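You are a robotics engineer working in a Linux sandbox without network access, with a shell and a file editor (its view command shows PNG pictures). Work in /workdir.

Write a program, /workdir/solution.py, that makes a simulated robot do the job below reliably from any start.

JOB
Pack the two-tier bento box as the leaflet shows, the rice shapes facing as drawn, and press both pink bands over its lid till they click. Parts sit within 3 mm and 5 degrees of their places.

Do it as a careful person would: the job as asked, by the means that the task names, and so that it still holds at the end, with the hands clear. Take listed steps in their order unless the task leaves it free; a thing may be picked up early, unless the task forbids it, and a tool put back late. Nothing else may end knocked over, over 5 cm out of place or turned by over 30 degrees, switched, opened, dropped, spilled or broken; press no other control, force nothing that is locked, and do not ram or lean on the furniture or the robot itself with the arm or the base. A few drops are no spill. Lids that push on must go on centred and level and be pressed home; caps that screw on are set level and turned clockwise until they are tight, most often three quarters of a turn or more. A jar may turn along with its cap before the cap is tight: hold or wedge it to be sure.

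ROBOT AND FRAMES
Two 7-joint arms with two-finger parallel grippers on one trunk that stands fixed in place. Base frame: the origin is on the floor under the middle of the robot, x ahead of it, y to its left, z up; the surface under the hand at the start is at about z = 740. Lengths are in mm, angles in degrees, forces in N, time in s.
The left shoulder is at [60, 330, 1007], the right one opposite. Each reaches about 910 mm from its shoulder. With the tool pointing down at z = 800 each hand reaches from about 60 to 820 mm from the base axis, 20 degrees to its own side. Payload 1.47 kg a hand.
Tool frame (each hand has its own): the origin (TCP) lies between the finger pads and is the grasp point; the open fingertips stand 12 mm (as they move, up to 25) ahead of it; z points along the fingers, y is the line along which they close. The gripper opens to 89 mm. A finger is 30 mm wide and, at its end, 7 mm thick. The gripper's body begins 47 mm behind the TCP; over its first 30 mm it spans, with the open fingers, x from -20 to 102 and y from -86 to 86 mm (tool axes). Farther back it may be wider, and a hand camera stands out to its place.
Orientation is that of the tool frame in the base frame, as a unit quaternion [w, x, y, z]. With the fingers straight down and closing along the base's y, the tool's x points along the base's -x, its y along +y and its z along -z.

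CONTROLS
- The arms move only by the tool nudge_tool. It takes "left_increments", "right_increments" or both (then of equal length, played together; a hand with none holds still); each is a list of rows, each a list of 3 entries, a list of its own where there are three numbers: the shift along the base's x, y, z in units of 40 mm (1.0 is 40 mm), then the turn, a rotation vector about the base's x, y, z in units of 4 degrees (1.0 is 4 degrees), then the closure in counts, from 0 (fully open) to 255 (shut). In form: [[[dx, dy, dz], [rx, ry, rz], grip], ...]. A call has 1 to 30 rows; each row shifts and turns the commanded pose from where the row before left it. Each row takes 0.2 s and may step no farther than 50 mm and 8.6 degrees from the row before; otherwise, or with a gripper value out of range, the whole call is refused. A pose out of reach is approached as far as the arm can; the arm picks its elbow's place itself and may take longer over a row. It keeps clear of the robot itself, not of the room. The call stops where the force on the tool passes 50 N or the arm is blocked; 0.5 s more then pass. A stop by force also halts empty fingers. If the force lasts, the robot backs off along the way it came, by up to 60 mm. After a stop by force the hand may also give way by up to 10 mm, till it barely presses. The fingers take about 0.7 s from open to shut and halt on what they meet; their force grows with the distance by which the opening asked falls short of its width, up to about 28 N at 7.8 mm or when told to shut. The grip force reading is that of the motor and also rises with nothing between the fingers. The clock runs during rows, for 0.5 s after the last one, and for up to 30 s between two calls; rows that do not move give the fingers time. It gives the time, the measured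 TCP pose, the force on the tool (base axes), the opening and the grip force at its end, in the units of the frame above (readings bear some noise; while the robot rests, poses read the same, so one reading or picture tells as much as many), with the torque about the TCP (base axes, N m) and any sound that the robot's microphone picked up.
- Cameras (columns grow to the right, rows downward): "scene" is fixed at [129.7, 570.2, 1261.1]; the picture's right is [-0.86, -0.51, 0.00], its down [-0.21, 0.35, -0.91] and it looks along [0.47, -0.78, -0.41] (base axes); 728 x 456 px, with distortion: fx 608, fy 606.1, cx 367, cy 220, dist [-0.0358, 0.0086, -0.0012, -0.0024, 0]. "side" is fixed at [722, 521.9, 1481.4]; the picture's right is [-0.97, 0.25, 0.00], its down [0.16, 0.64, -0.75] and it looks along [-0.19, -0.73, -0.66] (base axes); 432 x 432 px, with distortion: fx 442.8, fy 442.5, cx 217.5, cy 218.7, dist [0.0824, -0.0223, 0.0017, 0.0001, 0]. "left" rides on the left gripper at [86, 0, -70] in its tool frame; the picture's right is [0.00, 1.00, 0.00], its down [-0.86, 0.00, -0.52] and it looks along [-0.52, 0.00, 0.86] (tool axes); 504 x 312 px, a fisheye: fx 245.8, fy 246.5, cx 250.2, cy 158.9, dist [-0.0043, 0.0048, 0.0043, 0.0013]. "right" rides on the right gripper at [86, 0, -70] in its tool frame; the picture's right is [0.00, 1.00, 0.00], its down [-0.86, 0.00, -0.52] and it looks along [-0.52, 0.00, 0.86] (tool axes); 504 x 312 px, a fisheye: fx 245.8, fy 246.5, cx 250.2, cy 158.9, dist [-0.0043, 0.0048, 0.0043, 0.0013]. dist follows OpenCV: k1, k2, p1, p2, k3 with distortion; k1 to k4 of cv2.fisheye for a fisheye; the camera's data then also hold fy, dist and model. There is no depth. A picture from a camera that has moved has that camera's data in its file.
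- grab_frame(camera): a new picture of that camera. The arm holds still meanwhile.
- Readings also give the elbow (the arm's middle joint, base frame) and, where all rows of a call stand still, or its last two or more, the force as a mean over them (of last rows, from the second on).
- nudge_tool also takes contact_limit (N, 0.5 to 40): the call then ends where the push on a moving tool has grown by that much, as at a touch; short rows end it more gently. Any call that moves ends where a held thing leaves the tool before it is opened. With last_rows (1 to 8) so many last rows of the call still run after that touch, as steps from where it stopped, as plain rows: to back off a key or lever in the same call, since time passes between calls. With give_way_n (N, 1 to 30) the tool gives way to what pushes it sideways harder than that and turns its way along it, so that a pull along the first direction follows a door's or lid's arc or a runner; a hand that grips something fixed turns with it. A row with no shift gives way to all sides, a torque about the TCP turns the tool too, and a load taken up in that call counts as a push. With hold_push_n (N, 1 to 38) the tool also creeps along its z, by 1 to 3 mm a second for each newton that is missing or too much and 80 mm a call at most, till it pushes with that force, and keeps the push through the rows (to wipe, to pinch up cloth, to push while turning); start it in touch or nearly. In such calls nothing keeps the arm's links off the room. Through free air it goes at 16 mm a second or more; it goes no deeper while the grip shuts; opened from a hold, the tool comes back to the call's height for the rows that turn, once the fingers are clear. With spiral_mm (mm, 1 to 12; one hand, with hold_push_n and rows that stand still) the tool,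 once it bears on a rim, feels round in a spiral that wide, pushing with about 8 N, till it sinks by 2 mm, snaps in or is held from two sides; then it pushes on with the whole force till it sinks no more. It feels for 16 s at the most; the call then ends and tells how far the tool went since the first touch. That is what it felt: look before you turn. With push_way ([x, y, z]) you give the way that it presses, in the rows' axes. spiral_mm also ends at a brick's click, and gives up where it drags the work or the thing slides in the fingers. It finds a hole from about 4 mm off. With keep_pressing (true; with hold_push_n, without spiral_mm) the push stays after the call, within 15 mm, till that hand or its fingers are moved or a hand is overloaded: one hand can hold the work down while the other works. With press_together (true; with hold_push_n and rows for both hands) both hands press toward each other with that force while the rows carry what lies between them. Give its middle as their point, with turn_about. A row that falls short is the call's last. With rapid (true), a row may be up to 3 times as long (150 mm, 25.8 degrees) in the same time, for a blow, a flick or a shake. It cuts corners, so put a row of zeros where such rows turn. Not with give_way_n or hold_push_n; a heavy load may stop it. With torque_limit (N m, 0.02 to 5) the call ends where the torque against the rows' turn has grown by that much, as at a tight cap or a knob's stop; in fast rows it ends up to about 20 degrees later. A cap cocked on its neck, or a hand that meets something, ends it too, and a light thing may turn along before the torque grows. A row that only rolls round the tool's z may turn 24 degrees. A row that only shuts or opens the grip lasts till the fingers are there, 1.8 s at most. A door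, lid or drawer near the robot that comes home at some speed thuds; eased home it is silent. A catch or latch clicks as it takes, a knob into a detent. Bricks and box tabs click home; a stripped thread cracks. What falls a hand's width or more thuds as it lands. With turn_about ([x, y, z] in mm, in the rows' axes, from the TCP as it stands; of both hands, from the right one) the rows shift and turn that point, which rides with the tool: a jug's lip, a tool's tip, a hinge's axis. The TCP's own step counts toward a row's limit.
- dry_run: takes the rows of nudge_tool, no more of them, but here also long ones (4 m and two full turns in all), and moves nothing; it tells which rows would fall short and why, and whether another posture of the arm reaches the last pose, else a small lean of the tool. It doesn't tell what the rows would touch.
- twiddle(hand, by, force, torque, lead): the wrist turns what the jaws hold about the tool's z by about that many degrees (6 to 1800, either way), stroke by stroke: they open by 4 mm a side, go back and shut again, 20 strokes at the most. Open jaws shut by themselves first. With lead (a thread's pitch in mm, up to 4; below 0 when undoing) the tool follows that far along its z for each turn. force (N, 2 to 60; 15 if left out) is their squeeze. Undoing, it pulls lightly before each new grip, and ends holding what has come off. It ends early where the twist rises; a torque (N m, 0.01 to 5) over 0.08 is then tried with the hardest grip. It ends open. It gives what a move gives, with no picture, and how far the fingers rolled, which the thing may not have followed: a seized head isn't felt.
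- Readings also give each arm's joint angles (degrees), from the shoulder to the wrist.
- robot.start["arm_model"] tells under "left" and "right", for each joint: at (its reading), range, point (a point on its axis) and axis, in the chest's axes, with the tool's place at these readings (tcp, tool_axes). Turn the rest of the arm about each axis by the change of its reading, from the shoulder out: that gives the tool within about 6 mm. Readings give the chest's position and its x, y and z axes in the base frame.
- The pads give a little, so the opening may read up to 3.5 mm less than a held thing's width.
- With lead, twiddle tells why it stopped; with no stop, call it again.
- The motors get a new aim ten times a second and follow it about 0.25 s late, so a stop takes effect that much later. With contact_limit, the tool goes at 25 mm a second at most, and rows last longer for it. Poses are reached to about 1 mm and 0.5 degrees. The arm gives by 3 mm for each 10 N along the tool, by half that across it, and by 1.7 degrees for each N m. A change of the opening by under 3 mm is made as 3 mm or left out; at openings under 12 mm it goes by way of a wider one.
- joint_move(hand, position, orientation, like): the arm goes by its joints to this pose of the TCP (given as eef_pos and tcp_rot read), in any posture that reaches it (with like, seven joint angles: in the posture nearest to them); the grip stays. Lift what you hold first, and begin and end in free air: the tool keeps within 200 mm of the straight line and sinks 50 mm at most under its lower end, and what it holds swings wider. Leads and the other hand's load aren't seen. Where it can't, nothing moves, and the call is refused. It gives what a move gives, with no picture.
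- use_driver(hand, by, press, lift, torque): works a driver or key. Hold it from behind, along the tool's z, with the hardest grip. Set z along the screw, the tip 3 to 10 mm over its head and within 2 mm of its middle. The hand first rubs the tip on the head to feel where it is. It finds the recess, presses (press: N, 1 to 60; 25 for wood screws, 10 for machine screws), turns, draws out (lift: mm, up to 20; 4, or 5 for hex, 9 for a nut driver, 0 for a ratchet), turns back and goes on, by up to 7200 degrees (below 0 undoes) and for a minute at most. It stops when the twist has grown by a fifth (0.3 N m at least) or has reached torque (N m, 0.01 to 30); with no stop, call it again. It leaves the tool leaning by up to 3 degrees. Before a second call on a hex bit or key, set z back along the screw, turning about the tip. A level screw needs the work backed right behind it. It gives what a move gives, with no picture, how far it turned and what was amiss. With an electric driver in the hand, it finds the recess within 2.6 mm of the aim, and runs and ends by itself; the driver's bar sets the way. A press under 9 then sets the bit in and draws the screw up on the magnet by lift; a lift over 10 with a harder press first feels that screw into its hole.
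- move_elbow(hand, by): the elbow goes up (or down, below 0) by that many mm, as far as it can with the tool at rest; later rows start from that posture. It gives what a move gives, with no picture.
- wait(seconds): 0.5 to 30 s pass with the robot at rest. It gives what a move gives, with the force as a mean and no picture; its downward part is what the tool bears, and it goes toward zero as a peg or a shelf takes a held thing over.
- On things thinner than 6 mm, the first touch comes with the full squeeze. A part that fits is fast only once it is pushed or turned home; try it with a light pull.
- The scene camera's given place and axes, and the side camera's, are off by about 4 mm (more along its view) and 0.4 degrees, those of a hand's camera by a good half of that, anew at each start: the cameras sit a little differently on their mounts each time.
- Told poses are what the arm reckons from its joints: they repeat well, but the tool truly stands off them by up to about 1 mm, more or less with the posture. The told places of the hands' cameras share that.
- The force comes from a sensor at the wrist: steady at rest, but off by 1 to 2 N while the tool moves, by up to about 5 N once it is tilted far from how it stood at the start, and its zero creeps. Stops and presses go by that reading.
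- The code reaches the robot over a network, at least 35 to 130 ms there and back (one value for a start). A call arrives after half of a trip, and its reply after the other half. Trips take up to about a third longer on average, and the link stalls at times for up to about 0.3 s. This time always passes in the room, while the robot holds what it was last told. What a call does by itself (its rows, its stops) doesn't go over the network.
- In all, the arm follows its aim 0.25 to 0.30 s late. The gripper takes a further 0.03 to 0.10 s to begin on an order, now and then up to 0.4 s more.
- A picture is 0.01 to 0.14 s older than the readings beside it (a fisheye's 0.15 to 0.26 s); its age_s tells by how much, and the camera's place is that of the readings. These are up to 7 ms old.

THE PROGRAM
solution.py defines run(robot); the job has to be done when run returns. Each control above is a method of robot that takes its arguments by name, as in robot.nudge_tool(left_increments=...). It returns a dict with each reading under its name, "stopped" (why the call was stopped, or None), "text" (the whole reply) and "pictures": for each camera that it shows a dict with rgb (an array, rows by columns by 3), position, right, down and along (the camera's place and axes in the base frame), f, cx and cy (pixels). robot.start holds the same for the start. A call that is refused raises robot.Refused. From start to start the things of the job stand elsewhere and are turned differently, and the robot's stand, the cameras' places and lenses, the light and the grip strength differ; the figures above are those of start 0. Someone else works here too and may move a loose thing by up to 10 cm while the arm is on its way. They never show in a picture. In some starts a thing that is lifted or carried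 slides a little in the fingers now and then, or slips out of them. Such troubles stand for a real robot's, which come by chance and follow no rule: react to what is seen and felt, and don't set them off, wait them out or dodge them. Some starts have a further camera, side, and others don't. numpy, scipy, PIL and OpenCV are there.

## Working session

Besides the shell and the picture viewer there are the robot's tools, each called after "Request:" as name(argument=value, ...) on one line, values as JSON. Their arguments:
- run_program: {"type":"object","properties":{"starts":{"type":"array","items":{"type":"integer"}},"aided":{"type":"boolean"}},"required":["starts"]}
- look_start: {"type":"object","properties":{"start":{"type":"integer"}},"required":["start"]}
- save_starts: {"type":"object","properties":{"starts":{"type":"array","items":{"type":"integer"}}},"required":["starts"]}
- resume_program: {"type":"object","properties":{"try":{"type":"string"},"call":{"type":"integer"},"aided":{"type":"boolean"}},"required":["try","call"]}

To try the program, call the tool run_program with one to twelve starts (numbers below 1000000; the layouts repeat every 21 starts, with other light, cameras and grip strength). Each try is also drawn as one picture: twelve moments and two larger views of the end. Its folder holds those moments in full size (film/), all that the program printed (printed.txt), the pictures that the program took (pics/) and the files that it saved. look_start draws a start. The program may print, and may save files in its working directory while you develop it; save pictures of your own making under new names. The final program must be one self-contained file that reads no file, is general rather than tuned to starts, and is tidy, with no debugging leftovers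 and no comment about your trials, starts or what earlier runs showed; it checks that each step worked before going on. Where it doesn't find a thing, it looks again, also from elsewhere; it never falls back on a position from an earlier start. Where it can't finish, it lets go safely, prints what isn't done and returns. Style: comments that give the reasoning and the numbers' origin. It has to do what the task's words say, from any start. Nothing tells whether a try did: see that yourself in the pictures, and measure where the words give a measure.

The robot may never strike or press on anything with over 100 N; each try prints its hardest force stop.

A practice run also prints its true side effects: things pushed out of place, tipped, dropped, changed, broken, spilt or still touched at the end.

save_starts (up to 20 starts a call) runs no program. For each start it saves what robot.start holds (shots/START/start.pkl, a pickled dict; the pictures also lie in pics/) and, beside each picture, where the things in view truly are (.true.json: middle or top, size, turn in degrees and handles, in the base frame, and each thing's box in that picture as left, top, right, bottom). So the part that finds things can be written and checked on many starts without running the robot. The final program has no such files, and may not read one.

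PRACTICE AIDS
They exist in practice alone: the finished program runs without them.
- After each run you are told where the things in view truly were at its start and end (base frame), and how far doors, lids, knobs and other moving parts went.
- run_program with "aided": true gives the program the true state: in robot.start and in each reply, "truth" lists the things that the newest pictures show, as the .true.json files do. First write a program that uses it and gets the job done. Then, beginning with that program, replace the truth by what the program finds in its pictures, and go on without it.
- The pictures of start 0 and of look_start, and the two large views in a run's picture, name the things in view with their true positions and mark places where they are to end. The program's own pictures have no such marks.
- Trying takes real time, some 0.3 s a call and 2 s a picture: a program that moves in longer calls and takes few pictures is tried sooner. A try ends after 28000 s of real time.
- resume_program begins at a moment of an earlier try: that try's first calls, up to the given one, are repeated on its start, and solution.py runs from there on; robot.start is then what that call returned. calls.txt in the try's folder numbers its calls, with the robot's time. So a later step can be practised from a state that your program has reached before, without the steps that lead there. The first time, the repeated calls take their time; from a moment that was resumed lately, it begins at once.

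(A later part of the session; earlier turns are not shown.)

```bash
cd /workdir && wc -l src/*.py && cat src/g_job.py
```

```text
    93 src/a_base.py
   177 src/b_shapes.py
   386 src/c_camera.py
   334 src/d_world.py
   416 src/e_arm.py
   230 src/f_grasps.py
   622 src/g_job.py
   120 src/z_dev.py
  2378 total


# -------------------------------------------------------------------------------------- the job

# Pictures are aimed 10 degrees above the optical axis, where the fingers hide nothing.
SIGHT = turn(y=-21)[:3, 2]
# Points all over the part of the table that the hands reach.
SURVEY = {'left': [(430, 40), (520, 170), (740, 120), (650, -20)],
          'right': [(400, -420), (400, -180), (500, -330), (620, -200), (820, -230), (720, -330), (830, -440),
                    (620, -440)]}
# Both arms reach here from all sides, and the kit stands farther out.
WORKPLACE = (350, -40)
# A fit with less merit than this is not believed.
SURE = .16
# Parts may be 3 mm and 5 degrees off; measuring them takes up to 1 mm and 1.3 degrees of that.
ALLOWED, WANTED = np.array([3, 5]), np.array([2, 3.7])


class Job:
    def __init__(self, robot):
        self.world = World()
        self.hands = [Hand(side, robot, self.world) for side in ('left', 'right')]
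        self.hands[0].other, self.hands[1].other = self.hands[::-1]
        self.hand = self.hands[1]
        # The box and all that is in it or on it.
        self.stack = []
        # The part that each step has packed.
        self.done = {}
        self.errors = {}
        # The carry that was begun last.
        self.plan = Carry(self.hand, None, Jaws(OPEN, 0, 0, 0))

    # ------------------------------------------------------------------------------- looking

    def use(self, hand):
        """One hand works while the other rests."""
        hand.other.park()
        self.hand = hand

    def hand_costs(self):
        return [(hand, float(hand is not self.hand)) for hand in self.hands]

    def face(self, point, reach, slant=0, earlier=(), hands=None):
        """Brings a camera to see a point from some distance and slant, and from another side
        than the earlier pictures did; if from straight above, then turned another way."""
        for reach in reach + np.array([0, 35, 80, 150]):
            options, found = [], []
            for (hand, cost), yaw, lean in itertools.product(hands or self.hand_costs(), range(0, 360, 30),
                                                             (-30, -10, 5, 21, 50)):
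                tool = turn(z=yaw) @ turn(y=lean) @ DOWN
                sight = tool[:3, :3] @ SIGHT
                cost += abs(angle_between(sight, -UP) - slant) / 12 + 4 * hidden(
                    point[None], point - reach * sight, self.world.between(point))[0]
                for picture in earlier:
                    apart = (sight, point - picture.eye) if slant else (tool[:3, 1], picture.tool[:3, 1])
                    cost += max((50 if slant else 90) - angle_between(*apart), 0) / 8
                options.append((cost, hand, shift(*point - reach * sight) @ tool @ shift(*-MOUNT[:3, 3])))
            for cost, hand, tool in sorted(options, key=lambda option: option[0]):
                if found and cost > min(option[0] for option in found):
                    break
                posture = hand.gap(tool) >= MARGIN and hand.posture(tool)
                if posture:
                    found.append((cost + posture[1], hand, tool))
            for _, hand, tool in sorted(found, key=lambda option: option[0])[:3]:
                self.use(hand)
                if hand.route(tool):
                    return hand.travel(tool)
        raise Setback('no camera gets there')

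    def picture_of(self, *view):
        self.face(*view)
        return self.hand.look()

    def pictures_of(self, count, point, reach, slant=0, earlier=(), hands=None):
        """The earlier pictures and so many new ones."""
        pictures = list(earlier)
        for _ in range(count):
            pictures.append(self.picture_of(point, reach, slant, pictures, hands))
        return pictures

    def survey(self):
        """Finds the room's bounds and every part of the kit."""
        world, right, pictures = self.world, self.hands[1], []
        world.reset()
        right.go(shift(y=max(-300 - right.tool[1, 3], 0)) @ right.aim)
        right.settle()
        for hand in self.hands:
            frames = []
            for x, y in SURVEY[hand.side]:
                self.face(np.array([x, y, TABLE]), 300, 15, hands=[(hand, 0)])
                frames.append(hand.frame())
            hand.mount, hand.white = find_mount(frames), find_white(frames)
            pictures += [Picture(frame, hand.mount, hand.white) for frame in frames]
        world.find_wall(pictures)
        world.find_leaflets(pictures)
        for kinds in KIT:
            found = world.search(kinds, pictures)
            if len(found) < len(kinds):
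                pictures += self.sweep()
                found = world.search(kinds, pictures)
            if len(found) < len(kinds) and kinds != ['tray']:
                raise Setback(f'a part is missing ({" or ".join(set(kinds))})')
            world.things += found
            world.mark_left()
        world.add_rack(pictures)
        world.find_left(pictures)
        world.floor = TABLE

    def sweep(self):
        """New pictures of the whole table, from elsewhere."""
        return [self.picture_of(np.array([x + 30, y, TABLE]), 270, 30) for aims in SURVEY.values() for x, y in aims]

    def leads(self, thing):
        """Lists of poses at which a thing may be: round each place where it may have left the
        hand or been moved from, and at last anywhere on the table."""
        for x, y in [pose[:2, 3] for pose in thing.traces[:2] + [thing.pose]]:
            pictures = self.pictures_of(3, np.array([x, y, TABLE]), 300, 15)
            yield self.world.search_again(thing, pictures, (x, y), 150)
        yield self.world.search_again(thing, self.sweep(), thing.pose[:2, 3], 1000)

    def examine(self, thing, pose):
        """The best fit for a thing about a pose, and the close pictures that it was made from."""
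        was, thing.pose, near = thing.pose, pose, []
        try:
            # What does not plainly stand is also looked at from lower down.
            for slant in (25, 42):
                near = self.pictures_of(2, thing.middle, 150 + thing.shape.radius, slant, near)
                result = max(self.world.explain(thing, near, *thing.middle[:2], yaw_of(pose)),
                             self.world.refine(thing, pose, near), key=credit)
                if result.merit < .5 * SURE or result.merit > 1.5 * SURE and tilt_of(result.pose) < 50:
                    break
        finally:
            thing.pose = was
        return result, near

    def locate(self, thing):
        """Measures a loose thing from near by. A long part that was moved lengthwise still fits
        about half as well as at the survey, so then the surroundings are searched for a better
        fit, as they are after a grasp has failed."""
        was, leads, good = thing.pose, self.leads(thing), max(.6 * thing.score, .8 * SURE)
        result, near = (Fit(None), []) if thing.missing else self.examine(thing, was)
        doubt = bool(thing.tried) or result.merit < good and thing.kind not in FOOD
        while doubt or result.merit < .8 * SURE:
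            poses, doubt = next(leads, None), False
            if poses is None:
                raise Setback(f'the {thing.kind} is not to be seen')
            for pose in poses:
                result, near = max((result, near), self.examine(thing, pose), key=lambda found: found[0].merit)
                if result.merit > good:
                    break
        thing.steady = bool(thing.pictures) and distance(was, result.pose) < 3
        thing.pose, thing.pictures, thing.missing, thing.traces = result.pose, near, False, []
        if tilt_of(thing.pose) > 50:
            thing.fallen = True
        if thing.fallen and thing.kind in SLICES and self.is_reversed(thing, was):
            thing.pose = thing.pose @ thing.shape.upside_down
        self.world.mark_left()

    def is_reversed(self, thing, was):
        """Whether what was fitted as a slice's top is its foot. One that lies is taken to point as
        it was laid. A top has a dot or a spiral, which gives rings of over 2, while a plain foot
        gives about 1. A heart's foot only shows two thirds of the top's roughness, so it is compared
        with the other heart, through the same camera."""
        if tilt_of(thing.pose) > 50:
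            return thing.pose[:3, 2] @ was[:3, 2] < 0

        def rate(measure, which, count):
            top, hands = which.pose @ shift(z=which.shape.height), list(zip(self.hands, (20, 0)))
            return np.mean([measure(picture, top) for picture in self.pictures_of(count, top[:3, 3], 115, hands=hands)])

        if thing.kind != 'heart':
            return rate(rings, thing, 1) < 1.5
        twin, = (other for other in self.world.of('heart') if other is not thing)
        return rate(roughness, thing, 3) < .8 * rate(roughness, twin, 3)

    def measure_stack(self, holder, picture):
        """Fits the holder in a picture, and all that is packed goes with it. Returns whether it
        was where it had been. Moved on by just one compartment, it would still fit in part."""
        result, *rivals = (fit(holder, holder.pose @ shift(x), [picture], self.world.things, STANDING, WIDE, picture)
                           for x in (0, -56.6, 56.6))
        found = result.merit > .7 * SURE and result.all_round and all(r.support < result.support for r in rivals)
        motion = (result.pose if found else self.find_stack(holder)) @ inverse(holder.pose)
        for thing in self.stack:
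            thing.pose = motion @ thing.pose
        return found

    def find_stack(self, holder):
        """Looks down from higher up, keeping whatever the hand holds as it hangs."""
        hand, pictures = self.hand, []
        x, y = holder.pose[:2, 3]
        upright = turn(*rotation_between(np.eye(4), hand.tool))
        for aside in ((0, 0), (0, 90), (0, -90), (80, 0)):
            tool = shift(x + aside[0], y + aside[1], holder.skin[2][2] + 190) @ upright
            if hand.route(tool):
                hand.travel(tool)
                pictures.append(hand.look())
        loose = [thing for thing in self.world.things if thing not in self.stack and thing is not hand.load]
        grid = cells((x - 210, x + 210), (y - 210, y + 210))
        red = section(grid, holder.pose[2, 3] + holder.shape.section, pictures, lambda p: p.share('red'), loose)
        # Whoever moved the box is taken not to have turned it round.
        starts = [shift(x, y, holder.pose[2, 3]) @ turn(z=wrap(yaw - yaw_of(holder.pose), 180) + yaw_of(holder.pose))
                  for _, x, y, yaw in spots(holder.shape, grid, *red, 3)]
        best = max((fit(holder, start, pictures, loose, STANDING, (12, 9, 6, 4, 2, 2)) for start in starts),
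                   key=lambda result: result.merit, default=Fit(None))
        if best.merit < .5 * SURE:
            raise Setback('the box is not to be seen')
        return best.pose

    # ------------------------------------------------------------------------------ carrying

    def loose(self):
        return [thing for thing in self.world.of(*GRASPS) if thing not in self.stack]

    def take(self, plan):
        hand, thing, jaws, world = plan.hand, plan.thing, plan.jaws, self.world
        thing.tried.append(plan)
        self.use(hand)
        hand.set_jaws(jaws.wide)
        tool = thing.pose @ inverse(plan.held)
        hand.travel(backed_off(tool, HOVER), then=tool)
        picture = hand.look()
        freedom = FREE if 5 < tilt_of(thing.pose) < 50 else NEARLY_STANDING
        result = fit(thing, thing.pose, thing.pictures + [picture], world.things, freedom, anchor=picture)
        here = fit(thing, result.pose, [picture], world.things, STANDING, (3, 2), picture)
        seen = max(here.edges, here.merit) > .14 and (here.all_round or thing.kind not in ('box', 'tier', 'lid'))
        if not (seen and distance(here.pose, thing.pose) < 9 or thing.steady):
            raise Setback(f'the {thing.kind} has moved')
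        thing.pose, thing.pictures, self.plan, plan.origin = result.pose, [], plan, result.pose
        tool = thing.pose @ inverse(plan.held)
        hand.go(backed_off(tool, 25))
        if 0 < jaws.wide - jaws.width < 3:
            # With so little to spare, one finger comes down first, 3 mm outside, and pushes the
            # thing on by 2 mm. All the play is then left for the other finger.
            first_tip, pushed = carry(tool, np.array([0, jaws.wide / 2, 12])), shift(*-3 * tool[:2, 1])
            rocked = shift(z=.5) @ about(first_tip, turn(*5 * np.cross(UP, tool[:3, 1]))) @ tool
            hand.go(inverse(pushed) @ shift(z=10) @ rocked)
            hand.move(inverse(pushed) @ rocked, 3, contact_limit=4)
            hand.move(pushed @ rocked, 2, contact_limit=6)
            thing.pose, tool = pushed @ thing.pose, pushed @ tool
        # In a tight place the fingers may brush something on the last millimetres.
        hand.move(tool, 5, contact_limit=5)
        if distance(hand.tool, tool) > 2.5:
            raise Setback(f'something is in the way at the {thing.kind}')
        hand.grasp(thing, jaws, plan.held)
        hand.go(shift(z=10) @ hand.aim, 5)
        hand.go(shift(z=HOVER - 10) @ hand.aim)
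        if hand.gap(hand.tool) < 3:
            self.recover()
        thing.tried = []

    def check_load(self):
        """A part that slips out over its place is taken to have fallen into it, until it is inspected.
        A slice is not, since it may have turned over."""
        thing, step = self.hand.load, self.plan.step
        if thing and self.hand.lost_load():
            self.hand.load, thing.fallen, thing.unseated = None, True, thing.kind in FEEL
            thing.traces = [thing.traces[0] if len(thing.traces) > 1 else thing.pose]
            if step and thing.kind not in SLICES and np.linalg.norm((thing.traces[0] - self.place_of(step))[:2, 3]) < 15:
                self.note_packed(step, thing)
            else:
                thing.pose, thing.missing = self.world.set_down(thing, thing.traces[0])[-1], True
            self.hand.open(self.plan.jaws.loose)
            raise Setback(f'the {thing.kind} has slipped out')

    def let_go(self):
        hand = self.hand
        hand.release(self.plan.jaws.loose)
        # A finger that held a band by a leg has the bar over it.
        if self.plan.thing.kind == 'band' and tilt_of(hand.aim @ DOWN) > 30:
            hand.go(hand.aim @ shift(z=-30), 5)
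        hand.go(backed_off(hand.aim, 15), 5)
        hand.go(backed_off(hand.aim, HOVER - 15))

    def stands(self, thing, near, yaws=range(0, 360, 45)):
        """Poses for letting a thing go on clear parts of the table, with their costs. Food rights
        itself from a tilt of 15 degrees, which spares the hand that much of a steep lean. One grasp
< truncated lines 287-346 >
...g."""
        near = [other for other in self.loose() if other is not thing and other.kind != 'divider'
                and distance(other.pose, thing.pose) < other.shape.radius + 150]
        with self.world.without(near):
            plan = near and plan_carry(self.hand_costs(), thing, goals, packing)
        if not plan:
            return False
        tool = thing.pose @ inverse(plan.held)
        fixed = [other for other in self.world.things if other not in near]

        def gap(other):
            with self.world.without(fixed + [third for third in near if third is not other]):
                return min(plan.hand.gap(backed_off(tool, by), plan.jaws.wide) for by in (0, 30))

        other = min(near, key=gap)
        self.locate(other)
        return self.set_aside(other, self.stands(other, (other.middle + 120 * unit(other.middle - thing.middle))[:2]))

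    def recover(self):
        """Brings the hand back into free air after a setback, with its load if it still has it."""
        hand = self.hand
        hand.call('wait', seconds=.5)
        hand.aim = hand.tool
        ways_out = itertools.takewhile(hand.is_near, [backed_off(hand.tool, by) for by in range(20, 121, 20)])
        hand.move(max([hand.tool, *ways_out], key=hand.gap), 7)
        self.check_load()

    def persist(self, action, *arguments):
        """Has several goes at something."""
        for attempt in range(10):
            try:
                if attempt:
                    self.recover()
                return action(*arguments)
            except Setback as setback:
                reason = setback
        raise reason

    # ------------------------------------------------------------------------------- packing

    def bring_box(self):
        """Where the box stands at first, only one arm may reach it, and tall parts are near."""
        box, = self.world.of('box')
        self.resume_carry()
        while distance(box.pose, shift(*WORKPLACE, TABLE)) > 30:
            self.locate(box)
            stands = self.stands(box, WORKPLACE, (-90, 90))
            if self.set_aside(box, stands):
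                break
            if not self.make_room(box, stands, False):
                raise Setback('no hand can take the box')
        # The leaflet's front is the side that faces the robot.
        box.pose = box.pose @ turn(z=180 * (yaw_of(box.pose) > 0))
        self.stack = [box]
        self.measure_stack(box, self.picture_of(box.middle, 220))

    def fetch(self, step, holder):
        """Gets a part into a hand in such a way that it can be packed. Where its place allows no
        such grip, food is first stood elsewhere; for other parts room is made."""
        thing = min((thing for thing in self.loose() if thing.kind == step.kind),
                    key=lambda thing: (thing.passed_over, not thing.fallen, distance(thing.pose, holder.pose)))
        goals, aside = [(holder.pose @ pose, 0) for pose in releases(step)], holder.middle[:2] + (60, -200)
        for _ in range(5):
            self.locate(thing)
            upright, off = tilt_of(thing.pose) < 5, inverse(self.place_of(step)) @ thing.pose
            # What has fallen near to its place only has to be slid there.
            if (upright and thing.kind in FOOD and (np.abs(off[:3, 3]) < (15, 20, 3)).all()
                    and abs(wrap(yaw_of(off), thing.shape.repeat or 1)) < WANTED[1] - 1):
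                self.note_packed(step, thing)
                thing.pose = thing.pose @ off
                return None
            direct = thing.kind not in FOOD or (upright and len(thing.tried) < 2)
            if direct and (plan := plan_carry(self.hand_costs(), thing, goals, True)):
                plan.step, plan.release = step, inverse(holder.pose) @ plan.goal
                return self.take(plan)
            if upright and thing.kind not in FOOD and self.make_room(thing, goals, True):
                continue
            stands = self.stands(thing, aside)
            if not (self.set_aside(thing, stands, goals) or self.make_room(thing, stands, False)):
                # Food that fell against a wall of the holder is slid to where the fingers fit.
                x, y, _ = carry(inverse(holder.pose), thing.middle)
                if thing.kind not in FOOD or abs(x) > 83 or abs(y) > 44:
                    break
                own = abs(x - step.place[0]) < 28
                self.drag(thing, holder.pose @ shift(57 * round(x / 57), .5 * own * step.place[1]))
        thing.passed_over += 1
        raise Setback(f'no hand can take the {step.kind}')

    def vantage(self, holder, over):
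        """The pose near to one over the holder from which the holder is measured best."""
        hand, best = self.hand, (np.inf, over)
        load = Thing(hand.load.kind, hand.load.pose)
        for x, y, z in itertools.product((0, -35, -70, 35), (0, -50, 50), (0, 30)):
            tool = shift(*(turn(z=yaw_of(over @ DOWN)) @ DOWN)[:3, :3] @ (x, y, -z)) @ over
            load.pose = tool @ hand.held
            view = View(hand.lens, tool, hand.opening, hand.mount)
            cost = uncertainty(holder, view, self.stack + [load]) + np.linalg.norm((x, y, z)) / 250
            cost += max(FRONT - load.middle[0], 0) / 100
            if cost < best[0] and hand.gap(tool) >= MARGIN and hand.posture(tool):
                best = cost, tool
        return best[1]

    def insert(self, step, holder):
        hand, thing, release, food = self.hand, self.hand.load, self.plan.release, step.kind in FOOD
        rise = max(part.skin[2][2] for part in self.stack) + 18 - (holder.pose @ release)[2, 3]
        for _ in range(3):
            hand.travel(self.vantage(holder, shift(z=rise) @ holder.pose @ release @ inverse(hand.held)))
            if self.measure_stack(holder, hand.look()):
                break
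        self.check_load()
        tool = holder.pose @ release @ inverse(hand.held)
        self.plan.offers += 1
        # With a ball the fingers fill the compartment. They pass the rim 8 mm before the divider's
        # top, so coming in at a slant gives them more room at both.
        aside = holder.pose[:2, 0] * 4 * (step.kind in BALLS)
        hand.go(shift(*aside, rise) @ tool)
        hand.go(shift(*aside, rise - 12) @ tool, 6)
        # Hard parts are pressed lightly onto their seats. Food may touch down a little early.
        stopped = hand.move(shift(z=-3 * (not food)) @ tool, 4, contact_limit=4 if food else 5)
        self.check_load()
        # A part may have slid down by some 6 mm in the jaws, and the tier and the lid stand as much
        # too high if they miss their seat. Which it was is felt later.
        high = hand.tool[2, 3] - tool[2, 3]
        if 'left the tool' in (stopped or '') or high > (9 if food else 14):
            raise Setback(f'the {step.kind} does not go in')
        thing.unseated |= not hand.press() if step.kind == 'band' else high > 2.5 and not food
        self.note_packed(step, thing)
        self.let_go()

    def place_of(self, step):
        return self.world.of(step.holder)[0].pose @ shift(*step.place)

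    def note_packed(self, step, thing):
        thing.pose, self.done[step] = self.place_of(step), thing
        self.stack.append(thing)
        if step.kind == 'divider':
            self.world.of(step.holder)[0].filled_slots.append(step.place)
        if step.kind == 'cup':
            thing.shape = PACKED_CUP

    def unpack(self, step, holder):
        thing = self.done.pop(step)
        self.stack.remove(thing)
        thing.shape = SHAPES[thing.kind]
        if step.kind == 'divider':
            holder.filled_slots.remove(step.place)

    def point_at(self, thing, spot):
        """Brings the fingertips over a spot on a thing, and returns their pose on it."""
        touch = min(WEDGES if thing.kind in BALLS else TOUCHES,
                    key=lambda touch: touch.cost + difficulty(self.hand, spot @ touch.pose, *touch.jaws[:2], thing, 1))
        tool = spot @ touch.pose
        self.hand.set_jaws(touch.jaws.width)
        self.hand.travel(shift(z=HOVER) @ tool, then=tool)
        return tool

    def press_home(self, thing):
        """Feels whether a part is down on its seat. A band is pressed on till it clicks."""
        for point in FEEL[thing.kind]:
            hand, tool = self.hand, self.point_at(thing, thing.pose @ shift(*point))
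            hand.move(shift(z=-3) @ tool, 4, contact_limit=4)
            thing.unseated = hand.tool[2, 3] - tool[2, 3] > 3 or thing.kind == 'band' and not hand.press()
            hand.go(shift(z=HOVER) @ tool)
            if thing.unseated:
                break
        return not thing.unseated

    def inspect(self, step, holder, pictures=()):
        """Measures a packed part and its holder in the same picture, so that the arm's error drops
        out. Returns how far it is from its place in mm and degrees, or None if it is not there.
        Glare may mislead, so a part counts as misplaced only on the median of three pictures."""
        thing, pictures, offs = self.done[step], list(pictures), []
        # The tier and the lid hide what they stand on, and cannot sit aside on it.
        covers = step.kind in ('tier', 'lid')
        for i in range(3):
            if i == len(pictures):
                top = carry(thing.pose, thing.shape.height * UP)
                pictures.append(self.picture_of(top, 125 + thing.shape.radius, 0, pictures))
            picture = pictures[i]
            if self.measure_stack(thing if covers else holder, picture) and covers:
                return np.zeros(2)
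            if step.kind in BALLS:
                pose = ball_in_cup(thing, picture)
            else:
                result = fit(thing, thing.pose, [picture], self.stack, STANDING, WIDE, picture)
                pose = result.pose if result.merit > (1.2 if thing.fallen else .6) * SURE else None
            if pose is not None:
                off = inverse(self.place_of(step)) @ pose
                # A band's legs leave it no play across the box.
                offs.append((*off[:2, 3] * (1, step.kind != 'band'), wrap(yaw_of(off), thing.shape.repeat or 1e-6)))
                x, y, yaw = np.median(offs, 0)
                error = np.array([np.hypot(x, y), abs(yaw)])
                thing.pose, thing.pictures = self.place_of(step) @ shift(x, y) @ turn(z=yaw), pictures
                if (error < WANTED * (1 if len(offs) > 1 else .7)).all():
                    break
        return error if offs else None

    def drag(self, thing, goal):
        """Slides food with the fingertips on its top. Food and arm give by 0.8 mm a newton
        together, so 2.5 mm deep is a push of 3 N. Into a cup the fingertips fit with 1.5 mm of play."""
        hand, way = self.hand, (carry(goal, thing.shape.middle) - thing.middle) * (1, 1, 0)
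        depth, play = (4.5, 1.5) if thing.kind == 'cup' and tilt_of(thing.pose) < 50 else (2.5, 0)
        yaw = np.degrees(np.arctan2(way[1], way[0])) if thing.kind in BALLS else yaw_of(goal)
        tool = self.point_at(thing, shift(*thing.middle[:2], thing.skin[2][2] - depth) @ turn(z=yaw))
        hand.go(shift(z=8) @ tool)
        hand.move(tool, 2, contact_limit=4)
        hand.move(shift(*way + play * unit(way)) @ hand.aim, 1, contact_limit=5)
        hand.go(shift(z=10) @ hand.aim, 3)
        hand.go(shift(z=HOVER) @ hand.aim)
        hand.set_jaws(OPEN)
        thing.pose, thing.pictures = shift(*way[:2]) @ thing.pose, []

    def pack(self, step):
        """Sees to it that a step's part is in its place, correcting it up to four times."""
        holder, = self.world.of(step.holder)
        for correction in range(5):
            self.resume_carry()
            if step not in self.done and not self.hand.load:
                self.fetch(step, holder)
            if step not in self.done:
                self.insert(step, holder)
            thing, error = self.done[step], self.inspect(step, holder)
            errors = {step: error}
            # A ball takes its cup along when it is slid, so the two are centred together.
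            if step in CUP_OF and error is not None:
                cup_error = self.inspect(CUP_OF[step], holder, thing.pictures)
                errors.update({} if cup_error is None else {CUP_OF[step]: cup_error})
            way = np.mean([(self.place_of(part) - self.done[part].pose)[:2, 3] for part in errors], 0)
            near = error is not None and (correction == 4 or (list(errors.values()) < WANTED).all()
                                          or len(errors) > 1 and np.linalg.norm(way) < .8)
            clicked = step.kind == 'band' and self.plan.hand.clicked
            if clicked or near and (not thing.unseated or self.press_home(thing)):
                self.errors.update(errors)
                return
            if error is None:
                self.unpack(step, holder)
                thing.missing = thing.fallen = True
                break
            if step.kind in FOOD and error[1] < WANTED[1]:
                self.drag(thing, shift(*way) @ thing.pose)
            else:
                self.unpack(step, holder)
                self.fetch(step, holder)
        raise Setback(f'the {step.kind} is not in its place')

    def pack_all(self):
        for i, step in enumerate(STEPS):
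            # Later parts may have pushed earlier ones, so all are seen to before they are covered.
            if step.kind in ('tier', 'lid'):
                for earlier in STEPS[:i - 1]:
                    if earlier.holder == step.holder and earlier.kind in FOOD and earlier not in CUP_OF.values():
                        self.persist(self.pack, earlier)
            self.persist(self.pack, step)

    def finish(self):
        """Stands back whatever is still held and takes both hands away."""
        if self.hand.load:
            self.put_down(self.plan.origin)
        for hand in self.hand, self.hand.other:
            hand.park()

    def report(self):
        missing = [step.kind for step in STEPS if step not in self.done]
        doubtful = [step.kind for step in self.done if step not in self.errors or (self.errors[step] > ALLOWED).any()]
        if missing:
            print(f'Not packed: {", ".join(missing)}.')
        if doubtful:
            print(f'Packed, but perhaps not within 3 mm and 5 degrees: {", ".join(doubtful)}.')
        if not missing and not doubtful:
            off, turned = np.max(list(self.errors.values()), 0)
            print(f'Packed, and both bands clicked. No part measures over {off:.1f} mm or {turned:.1f} degrees off.')


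def run(robot):
    job = Job(robot)
    try:
        job.persist(job.survey)
        job.persist(job.bring_box)
        job.pack_all()
    except Setback as setback:
        print(f'Giving up: {setback}.')
    finally:
        try:
            job.persist(job.finish)
        except Setback as setback:
            print(f'The hands are not clear: {setback}.')
        job.report()
```

```bash
cd /workdir && python sm.py 053 900; cat f.sh; cat src/z_dev.py
```

```text
## 23 1743s worst 1.7 meatball BAD [] own: fish0.8 pot0.6 band1. band0.4
   563:FEEL tier True; 585:left hand did not get there; 588:divider has slipped out; 680:FEEL divider True; 701:left hand did not get there; 704:divider has slipped out; 794:FEEL divider True; 1037:DRAG meatballx2; 1123:jaws missed tomato; 1213:right hand did not get therex2; 1663:band has slipped out
## 44 1862s worst 2.2 onigiri BAD [] own: fish0.7 pot1.1 band1.3 band0.8
   261:jaws missed heart; 628:right hand did not get there; 714:left hand did not get there; 717:tier has slipped out; 801:FEEL tier True; 1180:DRAG meatballx2; 1280:DRAG tomato; 1627:DRAG meatballx2
## 55 1753s worst 2.7 meatball BAD ['meatball 2.7 y0 t0'] own: fish1.3 pot1.5 band0. band2.3
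   158:right hand did not get there; 161:divider has slipped out; 250:FEEL divider True; 312:heart has moved; 632:left hand did not get there; 635:divider has slipped out; 718:FEEL divider True; 991:DRAG meatball; 998:left hand did not get there (None); 1012:DRAG meatball; 1016:left hand did not get there (None); 1391:DRAG meatballx2; 1430:right hand did not get there (None); 1446:DRAG meatball; 1450:right hand did not get there (None); 1466:DRAG meatball
## 60 1314s worst 1.7 cup BAD [] own: fish0.6 pot1.3 band0.2 band1.4
   1057:DRAG fish cake
## 62 1743s worst 2.1 meatball BAD [] own: fish1.2 pot0.9 band0.1 band1.8
   326:triangle has slipped out; 459:REVERSED triangle True [0.9240000247955322]; 550:REVERSED triangle True []; 606:REVERSED triangle False [2.058000087738037]; 1520:right hand did not get there; 1524:lid has slipped out; 1627:FEEL lid True
## 63 1787s worst 2.2 onigiri BAD [] own: fish0.6 pot0.6 band0.4 band1.4
   806:right hand did not get there; 933:DRAG meatballx4; 1448:DRAG pot; 1478:DRAG meatballx4
## 64 1425s worst 1.8 meatball BAD [] own: fish1. pot1. band0.4 band0.8
   1190:DRAG meatball
## 65 4288s worst 9.2 meatball BAD ['tier 8.2 y1 t2', 'cup 7.3 y0 t2', 'roll 5.5 y0 t2', 'cup 7.2 y0 t2', 'roll 6.5 y0 t2', 'tomato 8.4 y0 t0', 'meatball 9.2 y0 t0'] own: fish0.9 pot1.2
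   362:right hand did not get there; 869:DRAG meatball; 981:DRAG tomatox5; 1746:DRAG roll; 1795:DRAG fish cake; 1884:FEEL lid Falsex5; 2188:lid is not in its place; 2212:FEEL lid Falsex5; 2468:lid is not in its place; 2494:FEEL lid Falsex5; 2696:lid is not in its place; 2720:FEEL lid Falsex5; 2920:lid is not in its place; 2943:FEEL lid Falsex5; 3163:lid is not in its place; 3189:FEEL lid Falsex5; 3392:lid is not in its place; 3416:FEEL lid Falsex5; 3625:lid is not in its place; 3654:FEEL lid Falsex5; 3852:lid is not in its place; 3878:FEEL lid Falsex5; 4068:lid is not in its place; 4095:FEEL lid Falsex5; 4279:lid is not in its place
f () 
{ 
    awk -v a=$2 -v b=$3 '{t=$1+0} t>=a&&t<=b' runs/${RUN}_start$1/log.txt | grep -E "$4" | sed -E 's/ c[0-9]+//; s/\.0([], ])/\1/g; s/ +/ /g; s/ m[0-9.]+ e[0-9.]+ w[0-9.]+//; s/ err.*//' | cut -c1-${5:-120}
}


# ---- dev hooks
import time as _t, traceback as _tb, pickle as _pk
_K={'bento box':'box','bento lid':'lid','cherry tomato':'tomato','green divider':'divider','heart onigiri':'heart','meatball':'meatball','omelette roll':'roll','orange food cup':'cup','triangle onigiri':'triangle','upper bento tier':'tier','fish cake':'fish cake'}
def _kind(n): return _K.get(n) or ('band' if 'band' in n else 'pot' if 'pot' in n or 'sauce' in n else n)
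_S={'t':0,'truth':[],'n':0,'calls':0}
_L=open('log.txt','w')
def _log(*a): print(f"{_S['t']:.0f}s c{_S['calls']} p{_S['n']}",*a,file=_L,flush=True)
def _f(p): return f"{p[0,3]:.1f},{p[1,3]:.1f},{p[2,3]:.1f} y{yaw_of(p):.1f} t{tilt_of(p):.1f}"
def _tru(th):
    c=[t for t in _S['truth'] or [] if _kind(t['name'])==th.kind]
    if not c: return None
    m=th.middle if th.kind!='triangle' else carry(th.pose,np.array([0,4.1,13]))
    t=min(c,key=lambda t:np.linalg.norm(t['centre']-m)); return t
def _ts(th):
    t=_tru(th)
    if not t: return ''
    e=th.middle-t['centre']
    return f"| true {t['centre']} y{t['yaw']} t{t['tilt']} err {e.round(1)}"+(f" dy{wrap(yaw_of(th.pose)-t['yaw'],th.shape.repeat):.1f}" if th.shape.repeat else '')
class _R:
    def __init__(s,r): s.r=r;s.start=r.start;s.Refused=r.Refused
    def __getattr__(s,n):
        def g(**k):
            r=getattr(s.r,n)(**k);_S['calls']+=1;_S['t']=r.get('time_s',_S['t'])
            if n=='grab_frame': _S['n']+=1;_S['truth']=r.get('truth')
            if r.get('stopped') or r.get('heard'): _log('   ..',n,(r.get('stopped') or '').replace('; the commanded pose now lies on the row\'s line, as far along as the tool got','').replace('the force on the tool changed by as much as was asked','touch'),r.get('heard') or '',[ (r[h+'_eef_pos'],r[h+'_wrist_force']) for h in('left','right') if h+'_increments' in k or k.get('hand')==h])
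            return r
        return g
def _wrap(cls,name,pre=None,post=None):
    o=getattr(cls,name)
    def w(*a,**k):
        if pre: pre(*a,**k)
        r=o(*a,**k)
        if post: post(r,*a,**k)
        return r
    setattr(cls,name,w)
_fit=fit
def fit(*a,**k):
    r=_fit(*a,**k);_S['fit']=r;return r
def _m(): r=_S['fit'];return f"m{r.merit:.2f} e{r.edges:.2f} w{r.weakest:.2f}"
_fr=[]
def _frame(r,h): _fr.append({k:v for k,v in r.items() if k!='rgb'}|{'side':h.side,'joints':h.joints,'left':h.world.left,'n':_S['n'],'truth':_S['truth'],'mount':h.mount,'white':h.white,'things':[(t.kind,t.pose) for t in h.world.things],'wall':h.world.wall})
_wrap(Hand,'frame',post=_frame)
_wrap(World,'explain',post=lambda r,*a:_S.__setitem__('ex',r))
_wrap(Job,'survey',post=lambda r,j:_log('survey wall',j.world.wall,'leaf',j.world.things[0].pose[:2,3],' '.join(f"{t.kind}:{t.score:.2f}" for t in j.world.things[1:])))
_wrap(Job,'pack',pre=lambda j,s:_log('==',s.kind,s.place))
_wrap(Job,'locate',post=lambda r,j,t:_log(' locate',t.kind,_f(t.pose),f"m{_S['ex'].merit:.2f}",_ts(t)))
_wrap(Job,'set_aside',pre=lambda j,t,*a:_log(' ASIDE',t.kind))
_wrap(Job,'make_room',pre=lambda j,t,*a:_log(' ROOM',t.kind))
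_wrap(Job,'take',pre=lambda j,c:_log(' take',c.hand.side,_f(c.thing.pose@inverse(c.held)@DOWN),np.array(c.jaws)))
_wrap(Hand,'grasp',pre=lambda h,t,*a:_log('  hover',_f(t.pose),_m(),_ts(t)),post=lambda r,h,*a:_log('  grip',h.opening,h.squeeze,h.force))
_wrap(Job,'check_load',pre=lambda j:j.hand.load and _S.get('ln')!=_S['n'] and (_S.__setitem__('ln',_S['n']) or _log('  load',j.hand.opening,j.hand.squeeze,_ts(j.hand.load) if j.plan.release is not None else '')))
def _press(h,o=Hand.press):
    n=h.nudge;t=[];p=h.tool[:3,3].copy()
    def w(*a,**k): r=n(*a,**k);t.append(f"{h.tool[:3,3]-p}{h.force.round()}");return r
    h.nudge=w;r=o(h);del h.nudge;_log('  PRESS',r,*t[1::2][-6:],t[-2]);return r
Hand.press=_press
_wrap(Hand,'shut',post=lambda r,h,w:h.squeeze<1.2 and w!=24 and _log('  weak',w,h.opening,h.squeeze))
_wrap(Job,'measure_stack',post=lambda r,j,h,p:_log('  stack','' if r else 'MOVED',_f(h.pose),_m(),_ts(h)))
_wrap(Job,'let_go',pre=lambda j,*a:_log('  release',_f(j.hand.tool@j.hand.held),j.hand.force,j.hand.squeeze))
def _err(r,j,s,h,t):
    a,b=_tru(h),_tru(t);x=''
    if a and b: x=f"true {(turn(z=-yaw_of(h.pose))[:3,:3]@(np.array(b['centre'])-a['centre']-(t.kind=='triangle')*4.1*turn(z=b['yaw'])[:3,1]))[:2]-s.place[:2]} y{b['yaw']-a['yaw']} t{b['tilt']} z{b['foot_top_z'][0]}"
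    _log('  RESULT',t.kind,r,_f(inverse(h.pose@shift(*s.place))@t.pose),_m() if t.kind not in BALLS else f"mo{_S['mo'][-1]:.2f}",x)
_wrap(Job,'inspect',post=lambda r,j,s,h,*a:_err(r,j,s,h,j.done[s]))
_wrap(Job,'press_home',post=lambda r,j,t:_log(' FEEL',t.kind,r,_ts(t)))
_wrap(Job,'is_reversed',post=lambda r,j,t,w:_log(' REVERSED',t.kind,r,np.round(_S.pop('face',[]),3).tolist(),_ts(t)))
_mo=mottle
def mottle(*a): r=_mo(*a);_S['mo']=[r];return r
def _rec(f):
    def g(*a): r=f(*a);_S.setdefault('face',[]).append(r);return r
    return g
rings,roughness=_rec(rings),_rec(roughness)
_wrap(Job,'drag',pre=lambda j,t,g:_log(' DRAG',t.kind))
_o=Setback.__init__
def _sb(s,*a): _o(s,*a);_log(' SETBACK',a[0][:60],_m() if 'fit' in _S else '')
Setback.__init__=_sb
np.set_printoptions(precision=1,suppress=True,linewidth=200)
def _gl(r,h,j):
    d=h.joints-j;e=np.linalg.norm((forward(h.side,h.joints)[1]-forward(h.side,j)[1])[0,0]);g=h.arm_gap(forward(h.side,h.joints)[1])[0]
    if e>50 or g<0 or distance(h.tool,h.aim)>4: _log('  drift',d,f"elbow {e:.0f} gap {g:.0f} off {distance(h.tool,h.aim):.1f}")
_wrap(Hand,'glide',post=_gl)
_run=run
DRILL=None
def _drop(j,lean,h):
    H=j.hand;t=H.load;x,y,_=j.world.clear_places(t,(450,-200),np.eye(4))[0]
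    j.plan.step=None
    for yaw in range(0,360,45):
        g=shift(x,y,TABLE+h)@turn(z=yaw)@turn(*lean)@inverse(H.held)
        if H.route(g): H.travel(g);break
    t.traces.insert(0,t.pose);w=j.plan.jaws;H.open(w.wide);H.shut(w.grip);_log(' FORCED',t.kind)
    try: j.recover()
    except Setback: pass
def _drill(robot):
    j=Job(robot);j.persist(j.survey);j.persist(j.bring_box);box=j.stack[0];rng=np.random.default_rng(int(abs(j.hands[0].mount[0,3])*1e3))
    for what in DRILL:
        kind=what.rstrip('!');s=next(s for s in STEPS if s.kind==kind);s=s._replace(holder='box',place=(*s.place[:2],s.place[2]+{'box':0,'tier':39,'lid':84}[s.holder]));_log('==',what)
        try:
            if what[-1]=='!':
                t=j.world.of(kind)[0];t.fallen=True;j.is_reversed=lambda *a:j.__dict__.pop('is_reversed') and True
            else:
                j.persist(j.fetch,s,box);_drop(j,(0,25) if kind in('divider','band') else 50*unit(rng.normal(size=2)),25 if kind=='divider' else 60)
            def get():
                j.resume_carry()
                if not j.hand.load: j.fetch(s,box)
            j.persist(get);t=j.plan.thing;j.persist(lambda:j.hand.load and j.put_down(j.plan.origin));t.fallen=False;t.passed_over=9
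            j.picture_of(t.middle,200);_log(' DRILL',kind,_ts(t))
        except Setback: _log(' DRILL FAILED',kind)
    j.persist(j.finish)
def run(robot):
    t0=_t.time()
    import threading,os,sys
    def bark():
        _log('WATCHDOG',''.join(_tb.format_stack(sys._current_frames()[me]))[-1500:]);_pk.dump(_fr,open('frames.pkl','wb'));os._exit(1)
    me=threading.get_ident();dog=threading.Timer(4200,bark);dog.daemon=True;dog.start()
    try: (_drill if DRILL else _run)(_R(robot))
    except Exception: _log(_tb.format_exc()[-900:]);print('CRASH',_tb.format_exc()[-100:])
    dog.cancel();_pk.dump(_fr,open('frames.pkl','wb'))
    print(f"end {_S['t']:.0f}s calls {_S['calls']} pics {_S['n']} real {_t.time()-t0:.0f}")
```

```bash
cd /workdir && sed -n 285,348p src/g_job.py
```

```text
        if tilt_of(thing.pose) > 130:
            tilts.append((OVER, 200))
        places = self.world.clear_places(thing, near, turn(z=yaws[0]))
        level = TABLE + (1 if thing.kind in FOOD else -.5)
        return [(shift(x, y, level - carry(tilt, thing.shape.corners)[:, 2].min()) @ turn(z=yaw) @ tilt, cost + more)
                for tilt, more in tilts for x, y, cost in places for yaw in yaws]

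    def put_down(self, goal):
        hand, thing = self.hand, self.hand.load
        self.plan.offers += 1
        hand.travel(shift(z=30) @ goal @ inverse(hand.held), then=goal @ inverse(hand.held))
        self.check_load()
        hand.move(goal @ inverse(hand.held), 4, contact_limit=4)
        self.let_go()
        thing.pose = self.world.at_rest(thing, thing.pose)

    def resume_carry(self):
        """After a setback, what was being set aside goes on to its place. What has twice failed to
        get anywhere may have shifted in the jaws, so it is put back and taken otherwise. A divider
        would then miss the rack too, and goes onto the open table."""
        hand, plan = self.hand, self.plan
        if hand.load and plan.offers >= 2:
            plan.thing.tried = [plan]
            stands = self.stands(hand.load, plan.origin[:2, 3], [yaw_of(hand.load.pose)])
            self.put_down(next((goal for goal, _ in stands if hand.load.kind == 'divider'
                                and hand.posture(goal @ inverse(hand.held))), plan.origin))
        elif hand.load and plan.step is None:
            self.put_down(plan.goal)

    def set_aside(self, thing, goals, packed=()):
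        """Carries a thing to one of its stands, if possible to one from which the next grasp gets it
        on: nearer to upright, or to one of the packed poses. Returns whether there was a way."""
        plans = []
        while goals and len(plans) < 6 and (plan := plan_carry(self.hand_costs(), thing, goals, False)):
            goal, cost = goals[plan.choice]
            there, lies = Thing(thing.kind, self.world.at_rest(thing, goal)), tilt_of(goal) > 50
            onward = [other for other in goals if other[1] < cost - 50] if lies else packed
            with self.world.without([thing]):
                if not onward or plan_carry(self.hand_costs(), there, onward, not lies):
                    plans.insert(0, plan)
                    break
            # What lies has to point another way; what stands needs another place.
            plans.append(plan)
            goals = [other for other in goals
                     if (angle_between(other[0][:3, 2], goal[:3, 2]) if lies else distance(other[0], goal)) > 30]
        if plans:
            self.take(plans[0])
            self.put_down(plans[0].goal)
        return bool(plans)

    def make_room(self, thing, goals, packing):
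        """Sets aside the neighbour that is most in the way of taking a thing."""
        near = [other for other in self.loose() if other is not thing and other.kind != 'divider'
                and distance(other.pose, thing.pose) < other.shape.radius + 150]
        with self.world.without(near):
            plan = near and plan_carry(self.hand_costs(), thing, goals, packing)
        if not plan:
            return False
        tool = thing.pose @ inverse(plan.held)
        fixed = [other for other in self.world.things if other not in near]

        def gap(other):
            with self.world.without(fixed + [third for third in near if third is not other]):
                return min(plan.hand.gap(backed_off(tool, by), plan.jaws.wide) for by in (0, 30))
```

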